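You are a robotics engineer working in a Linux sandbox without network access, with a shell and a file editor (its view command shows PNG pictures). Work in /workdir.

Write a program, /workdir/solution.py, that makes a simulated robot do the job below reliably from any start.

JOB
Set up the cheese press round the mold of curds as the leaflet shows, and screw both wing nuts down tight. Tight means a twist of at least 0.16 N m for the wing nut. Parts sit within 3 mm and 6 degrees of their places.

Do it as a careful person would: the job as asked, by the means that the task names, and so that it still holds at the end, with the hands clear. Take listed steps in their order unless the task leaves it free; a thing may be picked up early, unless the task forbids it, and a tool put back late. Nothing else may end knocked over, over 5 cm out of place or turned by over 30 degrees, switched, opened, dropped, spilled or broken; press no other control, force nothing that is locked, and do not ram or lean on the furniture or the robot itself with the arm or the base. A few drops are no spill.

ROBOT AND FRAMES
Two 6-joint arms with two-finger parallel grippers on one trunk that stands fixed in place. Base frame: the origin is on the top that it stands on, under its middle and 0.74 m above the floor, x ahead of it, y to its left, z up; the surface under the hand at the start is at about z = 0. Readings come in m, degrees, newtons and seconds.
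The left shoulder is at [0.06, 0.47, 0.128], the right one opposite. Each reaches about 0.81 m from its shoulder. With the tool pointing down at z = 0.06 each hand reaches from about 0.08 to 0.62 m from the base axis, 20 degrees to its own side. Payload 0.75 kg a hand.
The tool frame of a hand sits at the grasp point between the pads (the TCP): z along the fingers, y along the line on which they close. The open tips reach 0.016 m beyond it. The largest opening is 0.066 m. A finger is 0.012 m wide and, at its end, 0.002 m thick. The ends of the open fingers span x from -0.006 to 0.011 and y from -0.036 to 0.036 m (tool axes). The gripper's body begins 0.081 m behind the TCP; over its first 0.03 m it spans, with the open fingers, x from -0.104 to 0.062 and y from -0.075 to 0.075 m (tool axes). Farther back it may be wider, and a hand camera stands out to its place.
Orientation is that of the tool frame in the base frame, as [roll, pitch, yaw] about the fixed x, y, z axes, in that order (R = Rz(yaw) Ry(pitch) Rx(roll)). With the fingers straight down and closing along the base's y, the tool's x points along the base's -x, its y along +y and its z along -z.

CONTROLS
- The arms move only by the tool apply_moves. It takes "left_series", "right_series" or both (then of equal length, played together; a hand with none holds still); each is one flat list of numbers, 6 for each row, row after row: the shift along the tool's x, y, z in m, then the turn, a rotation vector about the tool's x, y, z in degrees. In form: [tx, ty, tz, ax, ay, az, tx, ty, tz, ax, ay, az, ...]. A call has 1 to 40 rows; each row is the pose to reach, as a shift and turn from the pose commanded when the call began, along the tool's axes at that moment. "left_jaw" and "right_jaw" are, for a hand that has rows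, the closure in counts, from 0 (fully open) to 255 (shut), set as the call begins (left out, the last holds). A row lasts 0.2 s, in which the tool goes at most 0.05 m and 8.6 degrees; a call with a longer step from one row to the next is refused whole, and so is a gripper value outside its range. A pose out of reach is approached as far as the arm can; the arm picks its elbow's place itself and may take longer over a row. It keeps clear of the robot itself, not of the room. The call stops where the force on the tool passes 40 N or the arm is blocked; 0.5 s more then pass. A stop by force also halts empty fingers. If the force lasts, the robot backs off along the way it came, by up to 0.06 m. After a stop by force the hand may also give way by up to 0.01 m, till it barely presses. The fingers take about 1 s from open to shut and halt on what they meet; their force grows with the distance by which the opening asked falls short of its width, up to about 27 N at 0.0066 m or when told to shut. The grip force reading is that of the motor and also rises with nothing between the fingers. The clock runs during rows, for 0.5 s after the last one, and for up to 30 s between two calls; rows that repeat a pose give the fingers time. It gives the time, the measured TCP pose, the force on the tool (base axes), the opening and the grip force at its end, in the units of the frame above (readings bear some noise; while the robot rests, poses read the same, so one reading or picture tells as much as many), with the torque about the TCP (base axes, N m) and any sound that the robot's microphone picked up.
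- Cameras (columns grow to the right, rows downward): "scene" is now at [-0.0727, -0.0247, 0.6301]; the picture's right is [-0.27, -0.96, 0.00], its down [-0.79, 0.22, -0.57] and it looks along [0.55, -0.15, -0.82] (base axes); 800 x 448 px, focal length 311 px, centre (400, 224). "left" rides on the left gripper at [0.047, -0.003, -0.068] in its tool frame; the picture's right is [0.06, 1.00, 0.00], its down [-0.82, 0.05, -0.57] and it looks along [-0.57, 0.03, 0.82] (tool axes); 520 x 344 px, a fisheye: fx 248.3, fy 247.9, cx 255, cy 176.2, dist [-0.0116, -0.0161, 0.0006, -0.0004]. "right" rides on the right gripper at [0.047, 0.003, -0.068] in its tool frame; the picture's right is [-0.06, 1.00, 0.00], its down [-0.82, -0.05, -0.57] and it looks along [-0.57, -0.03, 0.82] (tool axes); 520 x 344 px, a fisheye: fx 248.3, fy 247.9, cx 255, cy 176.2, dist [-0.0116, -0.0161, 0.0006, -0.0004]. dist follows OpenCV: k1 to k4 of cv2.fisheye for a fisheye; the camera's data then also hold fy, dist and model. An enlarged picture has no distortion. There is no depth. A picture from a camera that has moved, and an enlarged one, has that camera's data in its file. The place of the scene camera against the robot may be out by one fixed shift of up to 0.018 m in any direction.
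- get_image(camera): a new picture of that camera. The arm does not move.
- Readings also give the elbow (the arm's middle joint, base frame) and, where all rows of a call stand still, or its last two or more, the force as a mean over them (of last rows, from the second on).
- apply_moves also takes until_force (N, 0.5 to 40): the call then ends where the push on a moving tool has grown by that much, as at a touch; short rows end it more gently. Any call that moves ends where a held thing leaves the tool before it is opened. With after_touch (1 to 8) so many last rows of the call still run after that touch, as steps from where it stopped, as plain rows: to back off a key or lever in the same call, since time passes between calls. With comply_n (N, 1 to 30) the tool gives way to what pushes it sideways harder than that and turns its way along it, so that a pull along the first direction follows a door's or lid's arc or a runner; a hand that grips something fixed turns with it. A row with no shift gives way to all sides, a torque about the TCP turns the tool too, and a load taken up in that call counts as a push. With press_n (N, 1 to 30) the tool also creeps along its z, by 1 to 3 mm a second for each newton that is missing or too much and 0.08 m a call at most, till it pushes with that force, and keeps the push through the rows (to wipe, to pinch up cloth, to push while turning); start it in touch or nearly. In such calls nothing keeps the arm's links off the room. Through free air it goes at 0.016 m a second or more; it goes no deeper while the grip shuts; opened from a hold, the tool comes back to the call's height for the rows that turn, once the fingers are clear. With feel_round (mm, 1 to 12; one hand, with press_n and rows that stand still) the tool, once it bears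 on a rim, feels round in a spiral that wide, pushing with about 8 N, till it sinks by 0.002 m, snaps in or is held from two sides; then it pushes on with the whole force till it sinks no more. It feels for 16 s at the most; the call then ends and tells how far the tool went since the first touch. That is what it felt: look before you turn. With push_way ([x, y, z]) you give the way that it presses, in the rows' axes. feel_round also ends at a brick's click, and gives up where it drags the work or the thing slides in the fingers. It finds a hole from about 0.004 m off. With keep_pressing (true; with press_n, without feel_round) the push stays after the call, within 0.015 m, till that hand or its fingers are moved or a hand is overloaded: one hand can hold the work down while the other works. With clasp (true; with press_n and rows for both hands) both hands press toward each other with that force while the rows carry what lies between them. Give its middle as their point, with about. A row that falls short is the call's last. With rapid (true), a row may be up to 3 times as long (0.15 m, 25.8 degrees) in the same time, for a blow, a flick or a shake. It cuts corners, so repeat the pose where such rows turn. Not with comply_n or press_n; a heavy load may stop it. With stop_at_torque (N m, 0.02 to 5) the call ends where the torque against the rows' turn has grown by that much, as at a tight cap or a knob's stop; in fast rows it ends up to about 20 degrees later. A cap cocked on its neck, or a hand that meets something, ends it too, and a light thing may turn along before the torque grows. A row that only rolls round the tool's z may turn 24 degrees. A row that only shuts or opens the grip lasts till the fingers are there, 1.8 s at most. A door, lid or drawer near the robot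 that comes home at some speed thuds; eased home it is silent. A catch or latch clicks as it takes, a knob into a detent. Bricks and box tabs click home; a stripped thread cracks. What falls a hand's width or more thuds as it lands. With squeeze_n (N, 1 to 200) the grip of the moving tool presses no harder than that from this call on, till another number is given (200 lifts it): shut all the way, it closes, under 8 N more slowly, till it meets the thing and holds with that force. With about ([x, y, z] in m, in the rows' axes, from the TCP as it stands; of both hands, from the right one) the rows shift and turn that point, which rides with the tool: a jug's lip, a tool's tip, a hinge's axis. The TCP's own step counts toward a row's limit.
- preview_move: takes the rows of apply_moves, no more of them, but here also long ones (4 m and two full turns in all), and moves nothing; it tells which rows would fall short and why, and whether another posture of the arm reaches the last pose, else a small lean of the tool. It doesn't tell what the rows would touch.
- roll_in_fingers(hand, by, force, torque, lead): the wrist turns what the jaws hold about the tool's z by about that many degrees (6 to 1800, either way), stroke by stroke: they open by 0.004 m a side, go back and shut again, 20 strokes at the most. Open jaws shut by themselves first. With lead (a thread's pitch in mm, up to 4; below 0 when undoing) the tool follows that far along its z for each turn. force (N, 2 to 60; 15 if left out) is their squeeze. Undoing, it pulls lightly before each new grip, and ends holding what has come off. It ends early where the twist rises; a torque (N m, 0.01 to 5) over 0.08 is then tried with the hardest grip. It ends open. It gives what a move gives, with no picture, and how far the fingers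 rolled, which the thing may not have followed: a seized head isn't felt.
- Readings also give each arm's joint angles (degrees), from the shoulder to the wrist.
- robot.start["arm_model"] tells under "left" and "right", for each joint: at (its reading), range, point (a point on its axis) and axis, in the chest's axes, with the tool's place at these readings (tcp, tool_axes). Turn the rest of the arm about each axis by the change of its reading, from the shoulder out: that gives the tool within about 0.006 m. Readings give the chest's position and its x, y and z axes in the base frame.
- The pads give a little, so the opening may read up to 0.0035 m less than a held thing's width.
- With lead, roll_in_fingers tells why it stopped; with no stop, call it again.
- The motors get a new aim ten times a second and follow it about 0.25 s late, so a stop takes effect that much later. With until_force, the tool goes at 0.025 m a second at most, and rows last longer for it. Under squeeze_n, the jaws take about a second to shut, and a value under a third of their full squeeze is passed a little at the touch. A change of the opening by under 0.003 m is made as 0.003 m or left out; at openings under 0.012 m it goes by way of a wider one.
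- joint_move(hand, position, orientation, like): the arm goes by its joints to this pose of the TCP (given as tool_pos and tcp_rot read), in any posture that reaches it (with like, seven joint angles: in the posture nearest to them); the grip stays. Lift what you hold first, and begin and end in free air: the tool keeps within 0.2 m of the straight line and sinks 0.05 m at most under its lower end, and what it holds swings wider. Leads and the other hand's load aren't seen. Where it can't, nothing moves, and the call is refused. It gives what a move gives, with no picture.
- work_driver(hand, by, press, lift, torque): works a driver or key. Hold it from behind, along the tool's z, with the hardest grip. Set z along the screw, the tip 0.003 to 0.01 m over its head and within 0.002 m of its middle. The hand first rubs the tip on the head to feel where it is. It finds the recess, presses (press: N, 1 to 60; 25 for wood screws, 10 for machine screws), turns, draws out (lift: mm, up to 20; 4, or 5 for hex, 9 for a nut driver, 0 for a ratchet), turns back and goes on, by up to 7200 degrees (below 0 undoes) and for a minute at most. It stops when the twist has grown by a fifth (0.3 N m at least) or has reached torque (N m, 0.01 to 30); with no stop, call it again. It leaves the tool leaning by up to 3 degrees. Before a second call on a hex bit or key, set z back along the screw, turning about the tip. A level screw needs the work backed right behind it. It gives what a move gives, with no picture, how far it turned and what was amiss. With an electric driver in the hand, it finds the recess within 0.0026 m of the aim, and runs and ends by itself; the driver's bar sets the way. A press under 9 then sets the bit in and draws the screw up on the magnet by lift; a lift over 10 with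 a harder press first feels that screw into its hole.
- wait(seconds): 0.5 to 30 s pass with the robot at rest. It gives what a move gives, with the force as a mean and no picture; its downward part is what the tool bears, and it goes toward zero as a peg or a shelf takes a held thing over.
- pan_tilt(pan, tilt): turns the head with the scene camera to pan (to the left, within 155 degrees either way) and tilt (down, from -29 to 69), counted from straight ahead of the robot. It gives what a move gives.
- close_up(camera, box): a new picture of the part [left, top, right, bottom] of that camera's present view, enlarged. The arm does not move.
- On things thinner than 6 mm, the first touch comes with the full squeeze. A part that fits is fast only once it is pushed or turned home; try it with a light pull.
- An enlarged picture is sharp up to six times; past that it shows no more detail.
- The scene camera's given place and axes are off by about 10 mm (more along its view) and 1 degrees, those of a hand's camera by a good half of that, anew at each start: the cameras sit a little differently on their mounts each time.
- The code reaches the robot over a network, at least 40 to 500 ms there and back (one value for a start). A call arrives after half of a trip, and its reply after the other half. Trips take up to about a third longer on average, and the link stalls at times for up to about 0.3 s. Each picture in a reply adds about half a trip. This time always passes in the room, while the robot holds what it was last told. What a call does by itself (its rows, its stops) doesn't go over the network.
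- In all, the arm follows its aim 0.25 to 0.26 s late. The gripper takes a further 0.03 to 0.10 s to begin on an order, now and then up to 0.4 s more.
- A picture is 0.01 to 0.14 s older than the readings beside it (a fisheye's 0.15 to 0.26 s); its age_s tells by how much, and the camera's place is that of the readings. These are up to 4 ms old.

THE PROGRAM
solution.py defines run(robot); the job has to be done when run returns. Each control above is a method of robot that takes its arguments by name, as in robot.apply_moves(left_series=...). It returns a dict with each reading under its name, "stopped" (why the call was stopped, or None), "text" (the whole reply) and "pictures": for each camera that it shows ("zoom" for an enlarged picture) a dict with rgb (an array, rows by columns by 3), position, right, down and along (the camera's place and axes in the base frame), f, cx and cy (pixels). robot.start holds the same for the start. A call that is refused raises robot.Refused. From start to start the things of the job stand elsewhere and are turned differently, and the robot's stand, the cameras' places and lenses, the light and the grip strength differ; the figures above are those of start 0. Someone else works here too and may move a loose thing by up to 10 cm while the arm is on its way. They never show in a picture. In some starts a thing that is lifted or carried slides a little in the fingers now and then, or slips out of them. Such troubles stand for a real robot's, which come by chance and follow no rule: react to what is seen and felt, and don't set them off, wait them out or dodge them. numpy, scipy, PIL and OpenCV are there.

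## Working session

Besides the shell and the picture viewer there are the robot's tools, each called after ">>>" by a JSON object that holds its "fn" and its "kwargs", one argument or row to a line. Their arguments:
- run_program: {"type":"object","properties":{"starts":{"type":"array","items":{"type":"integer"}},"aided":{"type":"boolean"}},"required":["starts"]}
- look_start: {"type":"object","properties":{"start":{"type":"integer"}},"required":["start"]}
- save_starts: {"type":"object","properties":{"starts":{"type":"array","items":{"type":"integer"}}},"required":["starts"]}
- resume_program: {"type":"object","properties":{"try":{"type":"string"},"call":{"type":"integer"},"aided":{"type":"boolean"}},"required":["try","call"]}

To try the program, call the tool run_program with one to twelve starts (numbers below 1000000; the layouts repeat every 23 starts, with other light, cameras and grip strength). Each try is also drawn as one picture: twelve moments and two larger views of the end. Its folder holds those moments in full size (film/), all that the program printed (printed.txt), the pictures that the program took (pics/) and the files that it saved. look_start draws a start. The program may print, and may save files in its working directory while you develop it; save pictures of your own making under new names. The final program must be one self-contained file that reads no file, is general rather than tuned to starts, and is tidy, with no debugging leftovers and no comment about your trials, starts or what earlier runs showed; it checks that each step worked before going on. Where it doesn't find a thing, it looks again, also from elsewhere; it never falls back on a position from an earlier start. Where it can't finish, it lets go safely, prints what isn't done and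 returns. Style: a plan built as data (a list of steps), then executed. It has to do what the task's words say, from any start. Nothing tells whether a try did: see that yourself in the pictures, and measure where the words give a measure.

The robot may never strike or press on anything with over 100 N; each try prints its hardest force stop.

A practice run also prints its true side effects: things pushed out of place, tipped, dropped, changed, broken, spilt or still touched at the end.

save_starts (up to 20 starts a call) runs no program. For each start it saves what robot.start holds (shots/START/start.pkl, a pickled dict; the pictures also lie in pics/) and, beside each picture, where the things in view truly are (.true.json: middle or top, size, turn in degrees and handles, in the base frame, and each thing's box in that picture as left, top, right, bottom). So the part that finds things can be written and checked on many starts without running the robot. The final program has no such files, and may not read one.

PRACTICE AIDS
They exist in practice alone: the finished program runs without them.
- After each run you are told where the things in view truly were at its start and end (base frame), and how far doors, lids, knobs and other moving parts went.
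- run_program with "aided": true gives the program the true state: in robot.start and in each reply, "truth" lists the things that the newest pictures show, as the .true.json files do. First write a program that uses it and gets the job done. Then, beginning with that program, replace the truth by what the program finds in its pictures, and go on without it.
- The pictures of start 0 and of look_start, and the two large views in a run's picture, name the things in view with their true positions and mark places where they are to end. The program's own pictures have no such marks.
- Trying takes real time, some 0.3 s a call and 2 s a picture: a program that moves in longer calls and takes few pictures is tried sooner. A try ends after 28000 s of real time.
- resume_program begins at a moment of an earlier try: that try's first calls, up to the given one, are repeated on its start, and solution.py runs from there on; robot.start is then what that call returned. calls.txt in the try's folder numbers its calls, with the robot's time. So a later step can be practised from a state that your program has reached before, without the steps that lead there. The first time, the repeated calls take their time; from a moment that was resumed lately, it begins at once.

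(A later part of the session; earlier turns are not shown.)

```bash
cd /workdir; cat src/d_arm* src/e_motion*
```

```text
# ---------------------------------------------------------------- arms

JOINTS = [0, 1, 3, 4, 5, 6]
TOOL_AXES = pose([[0, 0, 1], [0, 1, 0], [-1, 0, 0]])
ELBOW_CRANK = np.arctan2(0.06, 0.3)
DEAD_BAND = np.array([0.1, 0.3, 0.4, 0.22, 0.18, 0.1]) * DEG
DEAD_BAND_BY_REACH = np.array([0, 1.1, 0, 0, 0, 0]) * DEG


class Linkage:
    """The kinematics of an arm with a given shoulder, link lengths and errors of its joint readings."""

    def __init__(self, shoulder, links, offsets=np.zeros(6)):
        self.shoulder, self.links, self.offsets = shoulder, links, offsets

    def frames(self, q):
        """The frames at the elbow, at the wrist and at the tool."""
        a = np.moveaxis(q + self.offsets, -1, 0)
        upper, fore, hand = self.links
        elbow = (self.shoulder @ turn('z', a[0]) @ turn('y', a[1] + ELBOW_CRANK) @ shift(z=upper)
                 @ turn('y', a[2] - ELBOW_CRANK - np.pi / 2))
        wrist = elbow @ shift(fore) @ turn('x', a[3]) @ turn('y', a[4])
        return elbow, wrist, wrist @ turn('x', a[5]) @ shift(hand) @ TOOL_AXES

    def forward(self, q):
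        return self.frames(q)[2]

    def solve(self, T):
        """The joint readings for tool poses, not a number where they are out of reach."""
        upper, fore, hand = self.links
        T = inverse(self.shoulder) @ T
        x, y, z = np.moveaxis(T[..., :3, 3] - hand * T[..., :3, 2], -1, 0)
        waist, level = np.arctan2(y, x), np.hypot(x, y)
        cosine = (level ** 2 + z ** 2 - upper ** 2 - fore ** 2) / (2 * upper * fore)
        bend = np.arccos(np.where(np.abs(cosine) <= 1, cosine, np.nan))
        lean = np.arctan2(level, z) - np.arctan2(fore * np.sin(bend), upper + fore * np.cos(bend))
        rest = turn('y', np.pi / 2 - lean - bend) @ turn('z', -waist) @ T @ TOOL_AXES.T
        angles = [waist, lean - ELBOW_CRANK, bend + ELBOW_CRANK, np.arctan2(rest[..., 1, 0], -rest[..., 2, 0]),
                  np.arccos(np.clip(rest[..., 0, 0], -1, 1)), np.arctan2(rest[..., 0, 1], rest[..., 0, 2])]
        return wrapped(np.stack(angles, -1) - self.offsets)


class Friction:
    """A Kalman filter for each joint: how far its command leads its reading, and how wide its dead band is."""

    def __init__(self):
        self.scale = np.ones(6)
        self.forget()

    def forget(self):
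        self.lead = np.zeros(6)
        self.doubt = np.tile(np.diag([DEG, 0.35]) ** 2, (6, 1, 1))

    def learn(self, band, moved):
        size, moving = np.linalg.norm(moved), np.abs(moved) > 0.15 * DEG
        self.doubt += np.diag([0.04 * DEG + 0.03 * size, 0.01 + 0.1 * size]) ** 2
        slopes = np.stack([np.ones(6), band * np.sign(np.where(moving, moved, self.lead))], -1)
        slopes *= (moving | (np.abs(self.lead) > band * self.scale))[:, None]
        shared = np.einsum('nij,nj->ni', self.doubt, slopes)
        gain = shared / ((shared * slopes).sum(1, keepdims=True) + (0.2 * DEG) ** 2)
        miss = self.lead - slopes[:, 1] * self.scale
        self.lead -= gain[:, 0] * miss
        self.scale = np.clip(self.scale + gain[:, 1] * miss, 0.3, 2.5)
        self.doubt -= gain[:, :, None] * shared[:, None]


class Arm(Linkage):
    """One arm as calibrated. Its linkage `given` is the one by which the robot reads and commands it."""

    def __init__(self, robot, side):
        self.robot, self.side, self.readings = robot, side, robot.start
        self.outward = 1 if side == 'left' else -1
        model = robot.start['arm_model'][side]
        shoulder, elbow, wrist = np.array(model['point'])[[1, 3, 5]]
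        super().__init__(pose(position=shoulder + np.round(robot.start['chest position'], 3)),
                         np.linalg.norm([elbow - shoulder, wrist - elbow, model['tcp'] - wrist], axis=1))
        self.given = Linkage(self.shoulder, self.links)
        self.limits = np.array(model['range'])[JOINTS] * DEG
        self.limits[2], self.limits[4, 0] = (24 * DEG, 174 * DEG), 12 * DEG
        self.lens = robot.start['pictures'][side]
        self.mount = self.given_mount = inverse(self.T) @ camera_pose(self.lens)
        self.friction = Friction()
        self.white = self.load = self.move = None

    def leeway(self, q):
        """How far joint angles are from the limits, a stretched elbow and a straight wrist."""
        return np.nan_to_num(np.minimum(q - self.limits[:, 0], self.limits[:, 1] - q).min(-1), nan=-1.0)

    @property
    def q(self):
        turned = Rotation.from_euler('xyz', self.readings[self.side + '_tcp_rot'], degrees=True)
        return self.given.solve(pose(turned.as_matrix(), self.readings[self.side + '_tool_pos']))

    @property
    def T(self):
        return self.forward(self.q)

    @property
    def gap(self):
        return self.readings[self.side + '_finger_gap']

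    @property
    def grips(self):
        """Whether the fingers are shut on something."""
        return self.gap > 0.7 * MM and self.readings[self.side + '_gripper_force'] > 8

    @property
    def force(self):
        return np.array(self.readings[self.side + '_ft_force'])

    @property
    def twist(self):
        """The torque against a roll about the tool's z."""
        return -self.T[:3, 2] @ self.readings[self.side + '_ft_torque']

    def look(self, points):
        """An enlarged picture from the hand's camera of the part of its view that holds the points."""
        local = carry(inverse(self.T @ self.mount), points)
        angles = np.arctan2(np.linalg.norm(local[:, :2], axis=1, keepdims=True), local[:, 2:])
        pixels = self.lens['f'] * angles * unit(local[:, :2]) + [self.lens['cx'], self.lens['cy']]
        inset = np.array([60, 0])
        box = framed(pixels, inset, np.array(self.lens['rgb'].shape[1::-1]) - inset, 50)
        picture = self.robot.close_up(camera=self.side, box=box)['pictures']['zoom']
        return View(picture, self.T @ self.mount, self.white, [fingers(self.gap).at(self.T)] + self.carried())

    def carried(self):
        return [self.load.at(self.T @ self.load.T)] if self.load else []

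    def dead_band(self, q):
        wrist = self.frames(q)[1][..., :2, 3]
        reach = np.linalg.norm(wrist - self.shoulder[:2, 3], axis=-1, keepdims=True)
        return DEAD_BAND + DEAD_BAND_BY_REACH * np.maximum(reach - 0.18, 0)

    def rows(self, aims):
        """The rows, in the robot's terms, that command the joints to some aims."""
        steps = inverse(self.given.forward(self.q + self.friction.lead)) @ self.given.forward(np.array(aims))
        return difference(steps, np.eye(4)) / ([1] * 3 + [DEG] * 3)

    def command(self, rows, **options):
        """One call with rows in the robot's terms. Returns why it was stopped, if it was."""
        self.readings = self.robot.apply_moves(**{self.side + '_series': np.ravel(rows).tolist()}, **options)
        if self.readings['stopped']:
            self.friction.forget()
        elif 'out of reach' in self.readings['text']:
            self.friction.forget()
            raise Setback(f'the {self.side} arm cannot reach there')
        return self.readings['stopped']

    def roll(self, angle, step=22 * DEG, **options):
        """Turns the last joint and leaves the commands of the others as they are."""
        rows = 1 + int(abs(angle) / step)
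        shares = np.minimum(np.arange(1, rows + 3) / rows, 1)
        aim = self.q + self.friction.lead + angle * np.eye(6)[5]
        stopped = self.command(np.outer(shares, angle / DEG * np.eye(6)[5]), **options)
        if not stopped:
            self.friction.lead = aim - self.q
        return stopped

    def set_gap(self, gap):
        self.roll(0.0, **{self.side + '_jaw': int(round(255 * (1 - np.clip(gap / OPENING, 0, 1))))})
        self.friction.doubt[:, 0, 0] += (0.3 * DEG) ** 2

    def send(self, path, free=True, **options):
        """One call that takes the joints along a path, leading each by its friction.

        Nothing is learnt from it unless the hand is free. Returns why it was stopped, if it was.
        """
        before, friction = self.q, self.friction
        bands, aims, last = self.dead_band(path) * friction.scale, [], before
        lead = np.clip(friction.lead, -bands[0], bands[0])
        for q, band in zip(path, bands):
            moving = np.abs(q - last) > 0.06 * DEG
            lead, last = np.where(moving, np.sign(q - last) * band, lead), np.where(moving, q, last)
            aims.append(q + lead)
        stopped = self.command(self.rows(aims), **options)
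        if not stopped:
            friction.lead = aims[-1] - self.q
            if free:
                friction.learn(self.dead_band(self.q), self.q - before)
        return stopped


# ---------------------------------------------------------------- ways through the room

ROW_SHIFT, ROW_TURN = 0.035, 7 * DEG
STANDOFF = 0.04
JOINT_COST = np.array([1.0, 1.0, 1.0, 0.3, 0.4, 0.15])


def hand_balls(gap, load=None):
    """Balls (x, y, z, radius) that fill the gripper and its load, in the tool's frame."""
    fine = fingers(gap).skin(3 * MM)
    points = [fingers(gap).skin(12 * MM), fine[fine[:, 2] > 6 * MM]] + ([load.skin(12 * MM)] if load else [])
    return np.concatenate([PALM, np.pad(np.concatenate(points), ((0, 0), (0, 1)))])


def clearance(arm, q, balls, obstacles):
    """How far the arm stays from the obstacles, for each row of joint angles."""
    elbow, wrist, tool = arm.frames(q)
    forearm = carry(elbow, np.linspace(0.06, 0.26, 6)[:, None] * [1, 0, 0])
    centres = np.concatenate([carry(tool, balls[:, :3]), forearm], -2)
    radii = np.concatenate([balls[:, 3], np.full(6, 0.04)])
    return np.min([(body.distance(centres, 0.08) - radii).min(-1) for body in obstacles], 0)


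def joint_line(arm, a, b, step=ROW_SHIFT, turn_step=ROW_TURN):
    """Rows from joint angles a to b, none of which moves the tool by more than a step."""
    tools = arm.forward(np.linspace(a, b, 21))
    moves = difference(inverse(tools[:-1]) @ tools[1:], np.eye(4))
    rows = 20 * max(np.linalg.norm(moves[:, :3], axis=1).max() / step,
                    np.linalg.norm(moves[:, 3:], axis=1).max() / turn_step)
    return np.linspace(a, b, int(rows) + 2)[1:]


def foot_room(arm, q, balls):
    """About how far the hand stays from the zone round the arm's foot that the robot keeps it out of."""
    return clearance(arm.given, q, balls, [FOOT_ZONE.at(arm.given.shoulder)])


def admitted(arm, T, gap):
    """Whether the robot lets the hand, opened to a gap, come down to a pose near the arm's foot."""
    if foot_room(arm, arm.solve(T), hand_balls(gap)) > 0.02:
        return True
    if abs(arm.gap - gap) > 3 * MM:
        arm.set_gap(gap)
    T = shift(*3 * MM * unit((arm.shoulder - T)[:2, 3])) @ T
    way = arm.solve(np.array([shift(0.06, 0, 0.1) @ T, T @ shift(z=-STANDOFF), T, shift(z=STANDOFF) @ T]))
    way = way[np.isfinite(way).all(1)]
    rows = arm.rows([*joint_line(arm, arm.q, way[0], 0.1, 20 * DEG), *way[1:]])
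    return "robot's body" not in arm.robot.preview_move(**{arm.side + '_series': rows.ravel().tolist()})['text']


def detours(arm, ends):
    """Joint angles beside the line between two ends, drawn back and up, with the tool's lean kept."""
    lifts = shift(*np.transpose(corners((0, -0.08, -0.15), [0], (0.02, 0.06, 0.11, 0.17))))
    steps = np.array([[waist * arm.outward, shoulder, elbow, 0, -shoulder - elbow, 0] for waist, shoulder, elbow
                      in corners((0, 18), (0, -7, -15, -28, -45), (-15, 0, 15, 35))]) * DEG
    vias = (np.linspace(*ends, 3)[:, None] + steps).reshape(-1, 6)
    vias[:, 4] = np.minimum(vias[:, 4], arm.limits[4, 1] - 4 * DEG)
    vias = np.concatenate([vias, arm.solve(lifts[:, None] @ arm.forward(ends)).reshape(-1, 6)])
    return vias[arm.leeway(vias) > 3 * DEG]


def route(arm, goal, balls, obstacles, margin, allowed=None):
    """The corners of the shortest way to joint angles that keeps a margin round the obstacles."""
    def room(q):
        return np.minimum(clearance(arm, q, balls, obstacles), foot_room(arm, q, balls))

    def blocked(i, j):
        q = joint_line(arm, stops[i], stops[j], 12 * MM, 6 * DEG)
        if allowed and not allowed(arm.forward(q)).all():
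            return True
        gone = np.arange(1, len(q) + 1)
        wanted = np.minimum(margin, np.minimum(needed[i] + 2 * MM * gone, needed[j] + 2 * MM * (len(q) - gone)))
        return any(np.any(room(q[k::4]) < wanted[k::4]) for k in (2, 0, 1, 3) if k < len(q))

    ends = np.array([arm.q, goal])
    vias = detours(arm, ends)
    if allowed:
        vias = vias[allowed(arm.forward(vias))]
    stops = np.concatenate([ends, vias[room(vias) > margin + 5 * MM]])
    needed = np.minimum(room(stops) - 2 * MM, margin)
    costs = np.linalg.norm((stops[:, None] - stops) * JOINT_COST, axis=-1) + 0.1
    clear = set()
    for _ in range(400):
        before = dijkstra(costs, indices=0, return_predecessors=True)[1]
        if before[1] < 0:
            break
        way = [1]
        while way[0]:
            way.insert(0, before[way[0]])
        for i, j in zip(way, way[1:]):
            if (i, j) not in clear and blocked(i, j):
                costs[i, j] = np.inf
                costs[[i, j]] *= 1.05
                break
            clear.add((i, j))
        else:
            return stops[way[1:]]
    raise Setback(f'the {arm.side} arm finds no free way')


def follow(arm, goal, step=ROW_SHIFT, **options):
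    """Moves straight by the joints and comes to rest. Returns why it was stopped, if it was."""
    rows = np.concatenate([joint_line(arm, arm.q, goal, step), [goal]])
    for part in np.array_split(rows, 1 + len(rows) // 40):
        stopped = arm.send(part, **options)
        if stopped:
            return stopped
    return None


def straight(arm, T, step=10 * MM):
    """Rows of joint angles that take the tool along a straight line to a pose, or None if the arm cannot."""
    start = arm.T
    whole = difference(T, start)
    rows = 1 + int(max(np.linalg.norm(whole[:3]) / step, np.linalg.norm(whole[3:]) / (4 * DEG)))
    path = arm.solve(np.array([nudged(start, whole * share) for share in np.linspace(0, 1, rows + 1)[1:]]))
    return path if np.abs(np.diff([arm.q, *path], axis=0)).max() < 45 * DEG else None


def slide(arm, T, step=10 * MM, **options):
    """Takes the tool along a straight line to a pose near by."""
    path = straight(arm, T, step)
    if path is None:
        raise Setback(f'the {arm.side} arm cannot reach there')
    stopped = arm.send(np.concatenate([path, path[-1:]]), **options)
    if stopped:
        raise Setback(f'the {arm.side} arm was stopped: {stopped}')


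def align(arm, T, points, tolerance):
    """Corrects the tool's pose till some points that ride with it are where that pose would have them."""
    def miss():
        return np.linalg.norm((carry(T, points) - carry(arm.T, points)) * [1, 1, 0.5], axis=-1).max()

    for attempt in range(6):
        if miss() < tolerance:
            return
        slide(arm, T)
        if attempt and miss() > 6 * MM:
            raise Setback(f'the {arm.side} hand is held back')


def viewpoints(arm, aim, distance, obstacles, margin, chance, size=1500):
    """Joint angles, drawn by chance, from which the hand's camera looks down on a point."""
    draw = chance.uniform
    tools = (turn('z', draw(-np.pi, np.pi, size)) @ turn('y', np.pi + draw(0, 50 * DEG, size))
             @ turn('z', draw(-np.pi, np.pi, size)))
    sights = distance * draw(0.8, 1.2, (size, 1)) * unit(draw([-0.25, -0.6, 1], [0.25, -0.25, 1], (size, 3)))
    tools[:, :3, 3] = aim - np.einsum('nij,nj->ni', tools[:, :3, :3], carry(arm.mount, sights))
    q = arm.solve(tools)
    q = q[(arm.leeway(q) > 8 * DEG) & (unit((tools @ arm.mount)[:, :3, 3] - aim)[:, 2] > 0.7)]
    balls = hand_balls(OPENING)
    return q[(clearance(arm, q, balls, obstacles) > margin) & (foot_room(arm, q, balls) > 0.02)]
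```

```bash
cd /workdir; cat src/f_fit* src/f_search* src/g_cal*
```

```text
# ---------------------------------------------------------------- fitting shapes to pictures

def settle(T, spread, gather, reaches):
    """Moves a pose till its points lie on what is seen of them; returns it with its information matrix.

    The pose is known beforehand to within spread, along and about its own axes. gather(T, reach)
    lists what is seen within reach as (view, points, pixels, normals, weights).
    """
    basis = np.kron(np.eye(2), T[:3, :3])
    origin, prior = T, basis @ np.diag(1 / np.square(spread)) @ basis.T
    for reach in reaches:
        sightings = [(view, carry(inverse(T), points), *rest) for view, points, *rest in gather(T, reach)]
        for softness in (0.8, 0.5, 0.3, 0.3):
            information, pull = prior.copy(), prior @ difference(T, origin)
            for view, points, pixels, normals, weights in sightings:
                points = carry(T, points)
                seen = view.project(points)
                misses = ((seen - pixels) * normals).sum(-1)
                slopes = np.stack([((view.project(points + 1e-5 * way) - seen) * normals).sum(-1) / 1e-5
                                   for way in np.eye(3)], -1)
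                slopes = np.concatenate([slopes, np.cross(points - T[:3, 3], slopes)], -1)
                scale = view.scale(T[:3, 3])
                weights = weights / (1 + (misses / max(softness * reach * scale, 0.8)) ** 2) ** 2
                weights = weights / (1 + (scale * max(0.3 * MM, 0.3 * reach)) ** 2)
                information += slopes.T @ (slopes * weights[:, None])
                pull += slopes.T @ (misses * weights)
            T = nudged(T, -np.linalg.solve(information, pull))
    return T, information


def edge_sightings(body, view, reach, others=()):
    """The edges that a picture shows within reach of a body's outline."""
    scale = view.scale(body.centre)
    others = [other for other in (*others, *view.screens) if other.solids is not body.solids]
    points, tangents = body.outline(view.eye, max(4 / scale, np.linalg.norm(body.half) / 25), others)
    shown = view.shows(points, 4)
    if not shown.any():
        return []
    pixels, normals, contrast = view.edges(points[shown], tangents[shown], max(reach * scale, 1.5))
    return [(view, points[shown], pixels, normals, np.clip(contrast / 0.06 - 0.2, 0, 1))]


def fitted(body, views, spread, reaches, others=(), pivot=None):
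    """The body, moved till its outline lies on the edges in the pictures.

    The spread (mm and degrees) holds for the pivot, a pose that moves with the body. Reaches are in mm.
    """
    pivot = shift(*body.centre) if pivot is None else pivot
    fixed = inverse(pivot) @ body.T

    def gather(T, reach):
        return [sighting for view in views for sighting in edge_sightings(body.at(T @ fixed), view, reach, others)]
    return body.at(settle(pivot, spread * UNITS, gather, millimetres(*reaches))[0] @ fixed)


def edge_support(body, views, others=()):
    """The share of a body's outline that some pictures bear out."""
    total = 0.0
    for view in views:
        for _, points, pixels, _, weights in edge_sightings(body, view, 1.2 * MM, others):
            misses = np.linalg.norm(view.project(points) - pixels, axis=1)
            total += np.mean(weights * np.exp(-(misses / (1 + 0.5 * MM * view.scale(body.centre))) ** 2))
    return total / len(views)


def best_fit(body, views, spread, others, pivot):
    """The fit that some pictures bear out best, tried from several sides of a guess, as (support, body)."""
    def fit(step):
        start = body.at(pivot @ nudged(np.eye(4), 1.4 * step * UNITS) @ inverse(pivot) @ body.T)
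        found = fitted(start, views, spread, (3, 2, 1, 1), others, pivot)
        return edge_support(found, views, others) - 0.05 * step.any(), found

    steps = [np.zeros(6), *np.diag(spread), *-np.diag(spread)]
    return max((fit(step) for step in steps), key=lambda pair: pair[0])


# ---------------------------------------------------------------- searching pictures for shapes

def above(value, width):
    return 0.5 + 0.5 * np.tanh(value / width)


def tinted(rgb, white, tint):
    """How well each pixel has a tint, as a number from 0 to 1."""
    r, g, b = np.moveaxis(np.log((rgb + 8) / (white + 8)), -1, 0)
    red, yellow = r - g, g - b
    return {
        'blue': lambda: above(-0.1 - red, 0.04),
        'yellow': lambda: above(yellow - 0.65, 0.15),
        'brown': lambda: above(red - 0.6 * yellow - 0.13, 0.05) * above(0.8 - yellow, 0.1),
        'wood': lambda: above(yellow - 1.25 * red - 0.1, 0.06) * above(0.7 - yellow, 0.1) * above(red - 0.02, 0.04),
        'black': lambda: above(-1.0 - g, 0.25) * above(0.3 - yellow, 0.1),
        'plain': lambda: above(0.13 - red, 0.04) * above(red + 0.12, 0.04),
    }[tint]().astype(np.float32)


def edge_field(rgb):
    """Two pictures that hold the strength and twice the direction of the edges."""
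    scaled = np.log(rgb + 25)
    down, right = np.gradient(blurred(scaled, 0.6), axis=(0, 1))
    field = np.stack([(down ** 2 - right ** 2).sum(-1), 2 * (down * right).sum(-1)], -1)
    return blurred(field / (np.linalg.norm(field, axis=-1, keepdims=True) + 0.06 ** 2), 0.7)


def stencil(body, view, cell, half):
    """What edge_field and a tint would show of a body on the level of its centre, half cells round it."""
    def flat(points):
        return (view.on_level(view.project(points), body.centre[2]) - body.centre)[:, :2] / cell + half

    points, tangents = body.outline(view.eye, 1.5 * cell)
    along = unit(flat(points + 0.1 * MM * tangents) - flat(points))
    edges = np.zeros((2 * half + 1, 2 * half + 1, 2))
    np.add.at(edges, tuple(np.clip(np.round(flat(points)), 0, 2 * half).astype(int).T),
              np.stack([along[:, 1] ** 2 - along[:, 0] ** 2, -2 * along[:, 0] * along[:, 1]], -1))
    inside = np.zeros(edges.shape[:2], np.uint8)
    for rim in body.rims:
        cv2.fillConvexPoly(inside, cv2.convexHull(np.round(flat(carry(body.T, rim))[:, ::-1]).astype(np.int32)), 1)
    around = cv2.dilate(inside, np.ones((7, 7))) - inside
    return np.dstack([edges / len(points), 0.5 * (inside / inside.sum() - around / around.sum())]).astype(np.float32)


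def search(shape, turns, view, middle, radius, tint=None):
    """For each turn of a shape, the two places near a point where the picture shows it best, as (merit, body)."""
    size = np.linalg.norm(shape.half)
    cell = np.clip(size / 24, 0.9 * MM, 2.6 * MM)
    half = int(1.3 * size / cell) + 4
    steps = np.arange(-2 * (half + int(radius / cell)), 2 * (half + int(radius / cell)) + 1) * cell / 2
    rgb = blurred(view.from_above(shift(*middle), steps, steps), 0.8)[::2, ::2]
    features = np.dstack([edge_field(rgb), tinted(rgb, view.white, tint) if tint else 0 * rgb[..., 0]]).astype(np.float32)
    found = []
    for T in turns:
        body = shape.at(shift(*middle) @ T @ shift(*-shape.middle))
        match = cv2.matchTemplate(features, stencil(body, view, cell, half), cv2.TM_CCORR)
        for _ in range(2):
            row, column = np.unravel_index(match.argmax(), match.shape)
            offset = (np.array([row, column]) - len(match) // 2) * cell
            found.append((match[row, column], body.at(shift(*offset) @ body.T)))
            cv2.circle(match, (int(column), int(row)), int(size / cell), 0, -1)
    return found


def crossing(eyes, points):
    """The point that is nearest to the lines from the eyes through the points."""
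    rays = unit(np.array(points) - eyes)
    aside = np.eye(3) - rays[:, :, None] * rays[:, None]
    return np.linalg.solve(aside.sum(0), np.einsum('nij,nj->i', aside, eyes))


def recognised(kind, views, guess, others):
    """The part as pictures from several sides show it near a guess, and how well they bear it out."""
    def judged(body):
        body = fitted(body, views, [4, 4, 4, 12, 12, 12], (3, 2, 1.5, 1, 1), others)
        skin = body.skin(5 * MM)
        sunk = -min(other.distance(skin).min() for other in floors(others))
        afloat = min(other.distance(skin).min() for other in (TABLE, *others))
        return edge_support(body, views, others) - max(sunk - 2.5 * MM, afloat - 5 * MM, 0) / 0.01, body

    radius = np.clip(0.85 * np.linalg.norm(guess.half), 0.02, 0.033)
    finds = zip(*(search(kind.shape, kind.usual + kind.odd, view, guess.centre, radius, kind.tint)[::2]
                  for view in views))
    starts = [guess]
    for find in sorted(finds, key=lambda find: -sum(merit for merit, _ in find))[:8]:
        centres = [body.centre for _, body in find]
        body = find[0][1]
        starts.append(body.at(shift(*crossing([view.eye for view in views], centres) - body.centre) @ body.T))
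    body = max(map(judged, starts), key=lambda pair: pair[0])[1]
    return judged(best_fit(body, views, np.full(6, 3.5), others, shift(*body.centre))[1])


# ---------------------------------------------------------------- calibration

GRAIN = 0.8 * MM
ARM_SPREAD = np.array([15 * MM, 15 * MM, 2 * MM, 0.25 * DEG, 0.25 * DEG, 0]
                      + [3 * DEG] * 6 + [8 * MM] * 3 + [0.7 * DEG] * 3)


def find_slab(view):
    """The pose of the press: its slab is the rectangle with less colour than the table round it."""
    xs, ys = np.arange(-0.35, 0.35, 2 * MM), np.arange(-0.45, 0.45, 2 * MM)
    best = []
    for yaw in np.arange(-30, 31, 3) * DEG:
        T = shift(0.33, 0, SLAB[2]) @ turn('z', yaw)
        rgb = view.from_above(T, xs, ys)
        pale = np.log(rgb.min(-1) + 10) - 0.7 * np.log(rgb.max(-1) + 10)
        rows, columns = np.round(SLAB[:2] / (2 * MM)).astype(int)
        inside = cv2.blur(pale, (columns, rows))
        sides = [np.roll(cv2.blur(pale, size), way * offset, axis) for way in (-1, 1)
                 for size, offset, axis in (((columns, 8), rows // 2 + 12, 0), ((8, rows), columns // 2 + 6, 1))]
        merit = inside - 0.5 * np.max(sides, 0) - 0.5 * np.mean(sides, 0)
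        merit *= (np.abs(xs[:, None]) < 0.13) & (np.abs(ys) < 0.2)
        i, j = np.unravel_index(merit.argmax(), merit.shape)
        best.append((merit[i, j], T @ shift(xs[i], ys[j], -SLAB[2])))
    return max(best, key=lambda found: found[0])[1]


def slab_top(view, press):
    """The top of the slab as a picture shows it, spread out flat."""
    xs, ys = (np.arange(-count, count + 1) * GRAIN for count in (SLAB[:2] / 2 / GRAIN).astype(int) - 4)
    return view.from_above(press @ shift(z=SLAB[2]), xs, ys)


def marble_sightings(T, marble, view, reach):
    """Where a picture shows patches of the slab's veins, which marble holds as seen from above."""
    top, border, half = T @ shift(z=SLAB[2]), int(reach / GRAIN) + 2, 18 if reach > 5 * MM else 11
    xs, ys = ((np.arange(-border, count + border) - count // 2) * GRAIN for count in marble.shape)
    seen = view.from_above(top, xs, ys).mean(-1)
    points, found = [], []
    for i, j in itertools.product(*(np.arange(half, count - half, 20) for count in marble.shape)):
        patch = marble[i - half:i + half + 1, j - half:j + half + 1]
        window = seen[i - half:i + half + 1 + 2 * border, j - half:j + half + 1 + 2 * border]
        match = cv2.matchTemplate(window, patch, cv2.TM_CCOEFF_NORMED)
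        a, b = np.unravel_index(match.argmax(), match.shape)
        if match[a, b] > 0.7 and 0 < min(a, b) and max(a, b) < 2 * border:
            points.append([xs[i + border], ys[j + border], 0])
            found.append([xs[i + a] + GRAIN * peak(*match[a - 1:a + 2, b]),
                          ys[j + b] + GRAIN * peak(*match[a, b - 1:b + 2]), 0])
    if len(points) < 6:
        raise Setback('the hand camera does not see the slab')
    points, pixels = carry(top, points), view.project(carry(top, found))
    return [(view, points, pixels, np.tile(normal, (len(points), 1)), np.full(len(points), 4.0))
            for normal in np.eye(2)]


def camera_by_press(view, press, marble):
    """The true pose of a hand's camera, and the matrix that weighs the press's misplacement as seen by it."""
    def gather(T, reach):
        edges = edge_sightings(PRESS.at(T), view, reach) if reach < 2 * MM else []
        return marble_sightings(T, marble, view, max(reach, 2 * MM)) + edges
    T, information = settle(press, [0.03] * 3 + [0.1] * 3, gather, np.array([45, 15, 4, 2, 1, 1]) * MM)
    spread = inverse(information) + np.diag([0.2 * MM] * 3 + [0.05 * DEG] * 3) ** 2
    return press @ inverse(T) @ view.T, np.linalg.cholesky(inverse(spread)).T


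def with_errors(arm, errors):
    """An arm's linkage and its camera's mount, given the errors of its shoulder, joints and mount."""
    linkage = Linkage(nudged(arm.given.shoulder, errors[:6]), arm.links, errors[6:12])
    return linkage, arm.given_mount @ nudged(np.eye(4), errors[12:])


def camera_model(arm, q, errors):
    linkage, mount = with_errors(arm, errors)
    return linkage.forward(q) @ mount


def telling_poses(arm, press, obstacles, count):
    """Joint angles from which the hand's camera sees the slab, chosen to tell the arm's errors apart."""
    q = viewpoints(arm, carry(press, SLAB[2] * UP), 0.25, obstacles, 0.05, np.random.default_rng(0))
    plain = inverse(camera_model(arm, q, 0 * ARM_SPREAD))
    slopes = np.stack([difference(inverse(press) @ camera_model(arm, q, errors) @ plain @ press, np.eye(4))
                       for errors in np.diag(ARM_SPREAD / 100)], -1) * 100
    slopes = slopes / np.array([0.3 * MM] * 3 + [0.1 * DEG] * 3)[:, None]
    gains, information, chosen = np.swapaxes(slopes, 1, 2) @ slopes, np.eye(len(ARM_SPREAD)), []
    for _ in range(count):
        chosen.append(np.linalg.slogdet(information + gains)[1].argmax())
        information = information + gains[chosen[-1]]
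        gains[chosen[-1]] = 0
    return sorted(q[chosen], key=lambda angles: angles[5] * arm.outward)


def adjust_arm(arm, press, sights):
    """Sets an arm's errors so as to explain its sights of the press. Returns what is left unexplained."""
    q, cameras, weights = (np.array(column) for column in zip(*sights))

    def misses(scaled):
        misplaced = difference(camera_model(arm, q, scaled * ARM_SPREAD) @ inverse(cameras) @ press, press)
        return np.concatenate([scaled, np.einsum('nij,nj->ni', weights, misplaced).ravel()])

    result = least_squares(misses, least_squares(misses, 0 * ARM_SPREAD).x, loss='soft_l1', f_scale=2)
    linkage, arm.mount = with_errors(arm, result.x * ARM_SPREAD)
    arm.shoulder, arm.offsets = linkage.shoulder, linkage.offsets
    return np.median(np.abs(result.fun))
```

```bash
cd /workdir; cat src/h_bench*
```

```text
# ---------------------------------------------------------------- the bench

class Bench:
    """The robot and what it knows of the table."""

    def __init__(self, robot):
        self.robot = robot
        self.arms = [Arm(robot, 'left'), Arm(robot, 'right')]
        self.chance = np.random.default_rng(0)
        self.overview = self.press = None
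        self.boards, self.mounted = [], {}
        self.loose = {name: [] for name in KINDS}
        self.mistaken, self.failed_grips = [], []

    def things(self, *ignored):
        """The press, the boards and the parts."""
        bodies = [PRESS.at(self.press), *self.boards, *self.mounted.values(), *sum(self.loose.values(), [])]
        return [body for body in bodies if body not in ignored]

    def obstacles(self, *ignored):
        room = [TABLE if self.boards else TABLE.at(shift(z=0.08)), STAND]
        return room if self.press is None else room + [LEAFLET.at(self.press), *self.things(*ignored)]

    def forget(self, body):
        self.loose = {name: [other for other in bodies if other is not body] for name, bodies in self.loose.items()}

    def level(self, point):
        """The height of the table, a board or the slab under a point."""
        probe = np.array([[*point[:2], BOARD_TOP / 2]])
        if PRESS.at(self.press).distance(probe)[0] < 0:
            return SLAB[2]
        return BOARD_TOP * any(board.distance(probe)[0] < 0 for board in self.boards)

    def travel(self, arm, goal, margin=0.015, allowed=None):
        balls = hand_balls(arm.gap, arm.load)
        for corner in route(arm, goal, balls, self.obstacles(), margin, allowed):
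            stopped = follow(arm, corner)
            if stopped:
                raise Setback(f'the {arm.side} arm was stopped: {stopped}')

    def park(self, but=None):
        """Takes the arms out of the way."""
        for arm in self.arms:
            home = shift(0.27, 0.56 * arm.outward, 0.3) @ turn('y', np.pi)
            if arm is not but and np.linalg.norm(arm.T[:3, 3] - home[:3, 3]) > 0.03:
                self.travel(arm, arm.solve(home), 0.025)

    def look(self, points, screens=()):
        """An enlarged picture from the scene camera of the part of its view that holds the points."""
        whole = self.overview
        box = framed(whole.project(points).reshape(-1, 2), np.zeros(2), whole.size, [130, 73])
        return View(self.robot.close_up(camera='scene', box=box)['pictures']['zoom'], whole.T, whole.white, screens)

    # ------------------------------------------------------------ the press

    def find_press(self):
        """Finds the press, sets the scene camera right by it and returns the pattern of its slab."""
        self.robot.pan_tilt(pan=0, tilt=55)
        picture = self.robot.get_image(camera='scene')['pictures']['scene']
        self.overview = View(picture, camera_pose(picture))
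        press = PRESS.at(find_slab(self.overview))
        view = self.look(surroundings(press, 0.02))
        press = fitted(press, [view], [30, 30, 15, 1.5, 1.5, 5], (12, 8, 5, 3, 2, 1, 1), pivot=press.T)
        if edge_support(press, [view]) < 0.25:
            raise Setback('the press is not seen')
        self.press = shift(*press.T[:2, 3]) @ turn('z', heading(press.T))
        view.T = self.overview.T = self.press @ inverse(press.T) @ view.T
        top = slab_top(view, self.press)
        self.overview.white = np.median(top, (0, 1))
        return top.mean(-1)

    def calibrate(self):
        """Finds the errors of both arms and their cameras from pictures of the press."""
        for arm in self.arms:
            high = arm.solve(shift(z=max(0.28 - arm.T[2, 3], 0.0)) @ arm.T)
            if arm.leeway(high) > 0:
                follow(arm, high)
        self.park()
        marble = self.find_press()
        for arm in self.arms:
            sights, whites = [], []
            for q in telling_poses(arm, self.press, self.obstacles(), 10):
                self.travel(arm, q, 0.03)
                view = arm.look(carry(self.press, corners((-0.1, 0.1), (-0.14, 0.14), [SLAB[2]])))
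                try:
                    view.T, weights = camera_by_press(view, self.press, marble)
                except Setback:
                    continue
                sights.append((arm.q, view.T, weights))
                whites.append(np.median(slab_top(view, self.press), (0, 1)))
                unexplained = adjust_arm(arm, self.press, sights)
            self.park()
            if len(sights) < 6 or unexplained > 3:
                raise Setback(f'the {arm.side} arm could not be calibrated')
            arm.white = np.median(whites, 0)

    def follow_press(self):
        """Finds the press anew and, if it has been shifted, takes along what is mounted on it."""
        view = self.look(surroundings(PRESS.at(self.press), 0.1))

        def refitted(T):
            moved = [body.at(T @ inverse(self.press) @ body.T) for body in self.mounted.values()]
            press = fitted(PRESS.at(T), [view], [8, 8, 0.01, 0.01, 0.01, 3], (6, 4, 2, 1, 1), moved, T)
            return edge_support(press, [view], moved), press.T

        T = max(map(refitted, (self.press, find_slab(view))), key=lambda pair: pair[0])[1]
        if np.abs(carry(T, np.diag(SLAB / 2)) - carry(self.press, np.diag(SLAB / 2))).max() > 1.5 * MM:
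            self.mounted = {name: body.at(T @ inverse(self.press) @ body.T) for name, body in self.mounted.items()}
            self.press = T

    # ------------------------------------------------------------ the loose parts

    def find_boards(self, views):
        boards, yaws = [], list(turn('z', np.arange(-44, 45, 2) * DEG))
        for side, view in zip((1, -1), views):
            found = search(BOARD, yaws, view, np.array([0.34, 0.3 * side, BOARD_TOP / 2]), 0.15, 'blue')
            board = fitted(max(found, key=lambda pair: pair[0])[1], [view], [5, 5, 0.01, 0.01, 0.01, 2], (5, 3, 2, 1))
            boards += [board] + [PEGS.at(board.T)] * (side < 0)
        self.boards = boards

    def doubt(self, body):
        """How much less likely a find is because a closer look has already failed there."""
        return 0.2 * sum(other.solids is body.solids and np.linalg.norm(other.centre - body.centre) < 0.02
                         for other in self.mistaken)

    def dropped(self, body, view):
        """A body slid along its line of sight till it rests on what is under it."""
        height = body.centre[2] - body.skin(0.01)[:, 2].min()
        for level in (SLAB[2], BOARD_TOP, 0.0):
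            centre = view.on_level(view.project(body.centre), level + height)
            if self.level(centre) == level:
                break
        return body.at(shift(*centre - body.centre) @ body.T)

    def scan(self, kind, views):
        """The places where pictures may be showing a kind of part, likeliest first."""
        taken = [STAND, LEAFLET.at(self.press), *self.things(*self.boards)]
        found, steps = [], np.arange(-0.056, 0.057, 4 * MM)
        for view, x, y in itertools.product(views, np.arange(0.11, 0.6, 0.11), np.arange(-0.605, 0.61, 0.11)):
            middle = np.array([x, y, BOARD_TOP / 2 + kind.shape.middle[2]])
            places = middle + np.array(corners(steps, steps, [0]))
            tint = tinted(view.from_above(shift(*middle), steps, steps), view.white, kind.tint)
            places = places[(blurred(tint, 1).ravel() > 0.45) & view.shows(places, 10) & view.shows(middle)]
            if len(places) and not hidden(places, view.eye, [*taken[3:], *view.screens], 2 * MM).all():
                found += [(merit, self.dropped(body, view), view)
                          for merit, body in search(kind.shape, kind.usual, view, middle, 0.06, kind.tint) if merit > 0.35]
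        for merit, body, view in sorted(found, key=lambda find: self.doubt(find[1]) - find[0]):
            if (min(other.distance(body.centre[None])[0] for other in taken) > 0.9 * body.half.min()
                    and not hidden(body.centre[None], view.eye, view.screens, 2 * MM)[0]):
                taken.append(fitted(body, [view], [3, 3, 0.5, 3, 3, 5], (3, 2, 1)))
                yield taken[-1]

    def find_loose(self, names, views):
        """Finds the parts of some kinds that are not mounted, but for those that were left on top of the press."""
        for name in names:
            self.loose[name] = [body for body in self.loose[name] if body.T[2, 3] > SLAB[2] + 0.02]
        for name in names:
            kind = KINDS[name]
            missing = kind.count - sum(body.solids is kind.shape.solids for body in self.things())
            self.loose[name] += itertools.islice(self.scan(kind, views), max(missing, 0))

    def survey(self):
        """Finds the press, the boards and the loose parts with the scene camera."""
        self.park()
        self.follow_press()
        views = [self.look(np.array(corners((0.05, 0.62), (0, 0.65 * side), (0, 0.05)))) for side in (1, -1)]
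        self.find_boards(views)
        self.find_loose(KINDS, views)

    def sweep(self, name):
        """Looks for a kind of part with the hands' cameras."""
        views = []
        for arm in self.arms:
            self.park(but=arm)
            for x, y in ((0.23, 0.3), (0.45, 0.42), (0.43, 0.13), (0.2, 0.07)):
                aim = np.array([x, y * arm.outward, BOARD_TOP])
                q = viewpoints(arm, aim, 0.3, self.obstacles(), 0.04, self.chance)
                if len(q):
                    self.travel(arm, q[unit((arm.forward(q) @ arm.mount)[:, :3, 3] - aim)[:, 2].argmax()], 0.03)
                    views.append(arm.look(aim + corners((-0.17, 0.17), (-0.17, 0.17), [0])))
        self.find_loose([name], views)

    def views_of(self, arm, body):
        """Two pictures of a body from the hand's camera, taken from different sides."""
        size, others = np.linalg.norm(body.half), self.things(body)
        q = viewpoints(arm, body.centre, 0.15 + size, self.obstacles(), 0.025, self.chance)[:150]
        if len(q) < 5:
            return []
        eyes = (arm.forward(q) @ arm.mount)[:, :3, 3]
        points = body.skin(size / 2)
        points = points[np.linspace(0, len(points) - 1, 16).astype(int)]
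        screened = hidden(np.tile(points, (len(q), 1)), np.repeat(eyes, len(points), 0), others, -MM)
        rays = unit(eyes - body.centre)
        merit = rays[:, 2] - 2 * screened.reshape(len(q), -1).mean(1)
        views = []
        for _ in range(2):
            best = (merit - 0.15 * np.linalg.norm((q - arm.q) * JOINT_COST, axis=1)).argmax()
            self.travel(arm, q[best], 0.02)
            views.append(arm.look(surroundings(body, 0.02)))
            merit += 2 * np.minimum(np.linalg.norm(rays - rays[best], axis=1), 0.75)
        return views

    def inspect(self, guess):
        """A part as measured with the camera of the nearer hand, or None if it is not there."""
        arm = min(self.arms, key=lambda arm: np.linalg.norm((arm.shoulder[:3, 3] + arm.T[:3, 3] / 4
                                                             - 1.25 * guess.centre)[:2]))
        self.park(but=arm)
        views = self.views_of(arm, guess)
        support, body = recognised(kind_of(guess), views, guess, self.things(guess)) if views else (0, None)
        return upright(body) if support > 0.55 else None

    def locate(self, name):
        """Measures the first loose part of a kind. If it is not there, looks again, also from elsewhere."""
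        survey, sweep = self.survey, lambda: self.sweep(name)
        for look_again in (survey, sweep, survey, sweep, None):
            if self.loose[name]:
                guess = self.loose[name][0]
                body = self.inspect(guess)
                if body:
                    self.loose[name][0] = body
                    return body
                self.forget(guess)
                self.mistaken.append(guess)
            if look_again:
                look_again()
        raise Setback(f'the {name} is not found')
```

```bash
cd /workdir; cat src/i_handle*
```

```text
# ---------------------------------------------------------------- choosing grips

STEEPEST = 60 * DEG
FINGER_TIPS = np.array([[0, 0, TIP]])

# A place has: the poses in which a part may rest there, the rise above them from which it comes down, the
# height of the mouth of its guide, how much higher or lower it may come to rest, and whether it screws on.
Place = collections.namedtuple('Place', 'poses rise mouth give threaded', defaults=(0.025, 0.0, 0.0, False))
Move = collections.namedtuple('Move', 'cost arm grip body goal place')


def approaches(tools, rise, shares):
    """Tool poses on the two ways to some: along the fingers when the hand is empty, from a rise above when it is not."""
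    shares = np.array(shares)
    return np.concatenate([tools[None], tools @ shift(z=-shares * STANDOFF)[:, None], shift(z=shares * rise)[:, None] @ tools])


def strain(arm, tools, rise):
    """The cost of tool poses: it grows with the lean and near the arm's limits."""
    leeway = arm.leeway(arm.solve(approaches(tools, rise, [1]))).min(0)
    lean = np.arccos(np.clip(-tools[..., 2, 2], -1, 1))
    cost = (lean / (40 * DEG)) ** 2 + np.maximum(1 - leeway / (20 * DEG), 0) ** 2
    return np.where((leeway > 5 * DEG) & (lean < STEEPEST), cost, np.inf)


def toppling(poses):
    """The cost of letting a part go while it is tilted."""
    return 4 * poses[:, 2, 2] ** 2 * (1 - poses[:, 2, 2] ** 2)


def alike(tools, other):
    """Which tool poses come to the same place from nearly the same side as another."""
    return ((np.linalg.norm(tools[:, :3, 3] - other[:3, 3], axis=1) < 0.012)
            & ((tools[:, :3, :3] * other[:3, :3]).sum((1, 2)) > 1 + 2 * np.cos(10 * DEG)))


def crowding(bench, arm, grip, body, tools, rise):
    """The cost of having the open hand near other things than a body, at tool poses and on the ways to them."""
    under = floors(bench.boards)
    obstacles = [thing for thing in bench.obstacles(body) if thing not in under]
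    balls = hand_balls(grip.opening)
    balls[:, 3] += 7 * MM * (balls[:, 3] > 0) - 2 * MM * bool(arm.load)
    q = arm.solve(approaches(tools, rise, [0.15, 0.45, 1]))
    below, beside = clearance(arm, q[0], balls, under) + grip.sink, clearance(arm, q, balls, obstacles).min(0)
    foot = foot_room(arm, q[0], balls)
    cost = np.exp(-below / (1.5 * MM)) + 4 * np.exp(-beside / (4 * MM)) + 0.5 * np.exp(-foot / (10 * MM))
    return np.where((below > 0.8 * MM) & (beside > 1.5 * MM) & (foot > -20 * MM), cost, np.inf)


def add_crowding(bench, arm, grip, body, poses, rise, strains):
    """The whole cost of a grip on a part in those of some poses that may be the best; the others cost endlessly much."""
    costs, order = np.full(len(poses), np.inf), np.argsort(strains)[:np.isfinite(strains).sum()]
    for batch in (order[first:first + 30] for first in range(0, len(order), 30)):
        if strains[batch[0]] + 0.2 > costs.min():
            break
        costs[batch] = strains[batch] + crowding(bench, arm, grip, body, poses[batch] @ grip.T, rise)
    return costs


def best_move(bench, grips, body, place):
    """The arm and the grip that best take a part to one of the poses of a place, or None."""
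    if not len(place.poses):
        return None
    ends = [(body.T @ np.array(kind_of(body).symmetries), STANDOFF), (np.array(place.poses), place.rise)]
    options, best = [], Move(np.inf, *[None] * 5)
    for grip, arm in itertools.product(grips, bench.arms):
        if all((poses[:, 2] @ grip.T[:, 2]).min() < -np.cos(STEEPEST) for poses, _ in ends):
            a, b = (strain(arm, poses @ grip.T, rise) for poses, rise in ends)
            a = a + 1.5 * sum(alike(ends[0][0] @ grip.T, failed) for failed in bench.failed_grips)
            b = b + toppling(ends[1][0])
            options.append((grip.cost + a.min() + b.min(), arm, grip, a, b))
    for least, arm, grip, a, b in sorted(options, key=lambda option: option[0]):
        if least + 0.4 >= best.cost:
            break
        a = add_crowding(bench, arm, grip, body, *ends[0], a)
        if grip.cost + a.min() + b.min() + 0.2 >= best.cost:
            continue
        b = add_crowding(bench, arm, grip, body, *ends[1], b)
        starts, stops = (np.nan_to_num(arm.solve(poses @ grip.T)) for poses, _ in ends)
        total = (grip.cost + a[:, None] + b + 0.1 * np.linalg.norm(starts[:, None] - stops, axis=-1)
                 + 0.03 * np.linalg.norm(starts - arm.q, axis=-1)[:, None])
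        i, j = np.unravel_index(total.argmin(), total.shape)
        if total[i, j] < best.cost and admitted(arm, ends[0][0][i] @ grip.T, grip.opening):
            best = Move(total[i, j], arm, grip, body.at(ends[0][0][i]), ends[1][0][j], place)
    return best if best.arm else None


# ---------------------------------------------------------------- taking and putting

def holds(arm, grip):
    """Whether the shut fingers stand as far apart as a grip has them; their pads give a little."""
    return abs(arm.gap - grip.width + 1.5 * MM) < 4.5 * MM


def check_load(bench, arm):
    """Measures how the load sits in the fingers."""
    if not holds(arm, arm.move.grip):
        raise Setback('the part has slipped')
    tool, others, body = arm.T, bench.things(), arm.carried()[0]
    views = [arm.look(surroundings(body, 0.015))]
    if body.half.max() > 0.1:
        views.append(bench.look(surroundings(body, 0.015), [fingers(arm.gap).at(tool), HAND.at(tool)]))
    support, body = best_fit(body, views, np.array(kind_of(body).play), others, tool)
    if support < 0.35:
        raise Setback('the part is not seen in the fingers')
    arm.load = body.at(inverse(tool) @ body.T)


def check_unmoved(bench, arm, body, guess):
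    """Makes sure that a part still lies where it was measured."""
    view, others = arm.look(surroundings(body, 0.01)), bench.things(guess)
    seen = fitted(body, [view], [2, 2, 1, 3, 3, 3], (3, 2, 1), others)
    if edge_support(seen, [view], others) < 0.35 or np.linalg.norm(seen.centre - body.centre) > 3 * MM:
        raise Setback('the part has been moved')


def steady(arm):
    """A test that tool poses keep the mold, if that is the load, within a small tilt of how it is now."""
    up = arm.T[2, :3]
    return (lambda tools: tools[..., 2, :3] @ up > np.cos(14 * DEG)) if arm.load.solids is MOLD.solids else None


def lift(bench, arm):
    """Raises the load straight up till it is free of whatever guides it."""
    load, around = arm.carried()[0], np.concatenate([thing.skin(0.01) for thing in bench.things()])
    free = (rise for rise in np.arange(STANDOFF, 0.16, 0.01) if load.distance(around - rise * UP).min() > 7 * MM)
    slide(arm, shift(z=next(free, STANDOFF)) @ arm.T, 6 * MM)


def take(bench, move, guess):
    """Grips a part that has been measured and lifts it."""
    arm, grip, body = move.arm, move.grip, move.body
    tool = body.T @ grip.T
    bench.park(but=arm)
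    bench.failed_grips.append(tool)
    arm.set_gap(grip.opening)
    bench.travel(arm, arm.solve(tool @ shift(z=-STANDOFF)))
    for back, tolerance in ((STANDOFF, 2 * MM), (0, 1.2 * MM)):
        align(arm, tool @ shift(z=-back), FINGER_TIPS, tolerance)
        check_unmoved(bench, arm, body, guess)
    if grip.sink:
        slide(arm, shift(z=-grip.sink / 2) @ tool, free=False)
    arm.set_gap(0)
    if not holds(arm, grip):
        slide(arm, shift(z=2 * MM) @ arm.T, free=False)
        arm.set_gap(grip.opening)
        slide(arm, arm.T @ shift(z=-STANDOFF))
        raise Setback('the fingers missed the part')
    bench.forget(guess)
    arm.load, arm.move = body.at(inverse(arm.T) @ body.T), move
    lift(bench, arm)
    check_load(bench, arm)
    bench.failed_grips.pop()


def press_on(arm, start, way, goal):
    """Moves up or down (way is 1 or -1) over a tool pose till the tool is at the height goal or is held back."""
    target = shift(z=arm.T[2, 3] - start[2, 3]) @ start
    while way * (goal - arm.T[2, 3]) > 0.5 * MM:
        lag, push = way * (target[2, 3] - arm.T[2, 3]), -way * arm.force[2]
        if lag > 9 * MM or (lag > 4 * MM and push > 8) or (lag > 1.5 * MM and push > 17):
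            return False
        target = shift(z=way * (2 if push > 8 else 3) * MM) @ target
        stopped = arm.send(arm.solve(np.array([target] * 2)), free=False)
        if stopped:
            raise Setback(f'the {arm.side} arm was stopped: {stopped}')
    return True


def lower(arm, start, level):
    """Lowers the load till it rests on something or is at a level. Returns how far above that it is."""
    press_on(arm, start, -1, arm.T[2, 3] - arm.carried()[0].T[2, 3] + level)
    return arm.carried()[0].T[2, 3] - level


def held_fast(arm):
    """Tries the load with a light pull."""
    return not press_on(arm, arm.T, 1, arm.T[2, 3] + 3.5 * MM)


def start_thread(arm):
    """Turns the nut in the fingers onto its rod. Returns whether the thread has taken it."""
    before = arm.q
    arm.roll(np.pi, 12 * DEG, stop_at_torque=0.15)
    if held_fast(arm):
        return True
    slide(arm, shift(z=10 * MM) @ arm.T)
    arm.roll(before[5] - arm.q[5])
    return False


def let_go(bench, arm):
    """Opens the fingers, notes where the part was left and draws the hand back."""
    arm.send(arm.q[None], free=False)
    bench.loose[name_of(arm.load)].insert(0, arm.carried()[0])
    arm.set_gap(arm.gap + arm.move.grip.opening - arm.move.grip.width + 1.5 * MM)
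    arm.load = None
    slide(arm, arm.T @ shift(z=-STANDOFF))


def goal_for(bench, arm):
    """The pose of its place that suits the load best as it now sits in the fingers; a change costs extra."""
    move, poses = arm.move, np.array(arm.move.place.poses)
    grip = move.grip._replace(T=inverse(arm.load.T))
    costs = strain(arm, poses @ grip.T, move.place.rise) + toppling(poses)
    costs += np.minimum(5 * np.abs(poses - move.goal).max((1, 2)), 1)
    costs = add_crowding(bench, arm, grip, None, poses, move.place.rise, costs)
    if not np.isfinite(costs.min()):
        raise Setback('the part sits too crookedly in the fingers')
    return poses[costs.argmin()]


def insert(bench, arm):
    """Carries the load over its goal and lowers it there."""
    place, goal = arm.move.place, None

    def tool(height):
        return shift(z=height) @ goal @ inverse(arm.load.T)

    for attempt in range(7):
        if goal is None:
            goal = goal_for(bench, arm)
            arm.move = arm.move._replace(goal=goal)
            bench.travel(arm, arm.solve(tool(place.rise)), 0.012, steady(arm))
        align(arm, tool(place.rise), arm.load.leads, 2.5 * MM)
        check_load(bench, arm)
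        if not np.allclose(goal_for(bench, arm), goal):
            goal = None
            continue
        start = shift(*bench.chance.normal(0, 0.25 * MM * attempt, 2)) @ tool(place.mouth + 4 * MM)
        align(arm, start, arm.load.leads, 0.8 * MM)
        left = lower(arm, start, goal[2, 3] - place.give) - 2 * place.give
        if left < max(place.mouth / 2, 4 * MM) and (not place.threaded or start_thread(arm)):
            return
    raise Setback('the part does not go into its place')


def put_back(bench, arm):
    """Sets the load down where it was taken from, unless it has fallen or a thread holds it."""
    def tool(height):
        return shift(z=height) @ arm.move.body.T @ inverse(arm.load.T)

    to_goal = np.linalg.norm((arm.carried()[0].T - arm.move.goal)[:3, 3])
    arm.set_gap(0)
    if not arm.grips:
        if to_goal < arm.move.place.rise + 0.01:
            bench.loose[name_of(arm.load)].insert(0, arm.load.at(arm.move.goal))
        arm.load = None
        return
    if not (arm.move.place.threaded and to_goal < 6 * MM and held_fast(arm)):
        lift(bench, arm)
        bench.travel(arm, arm.solve(tool(STANDOFF)), 0.012, steady(arm))
        align(arm, tool(STANDOFF), arm.load.leads, 2 * MM)
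        lower(arm, tool(STANDOFF), arm.move.body.T[2, 3] - 5 * MM)
    let_go(bench, arm)
```

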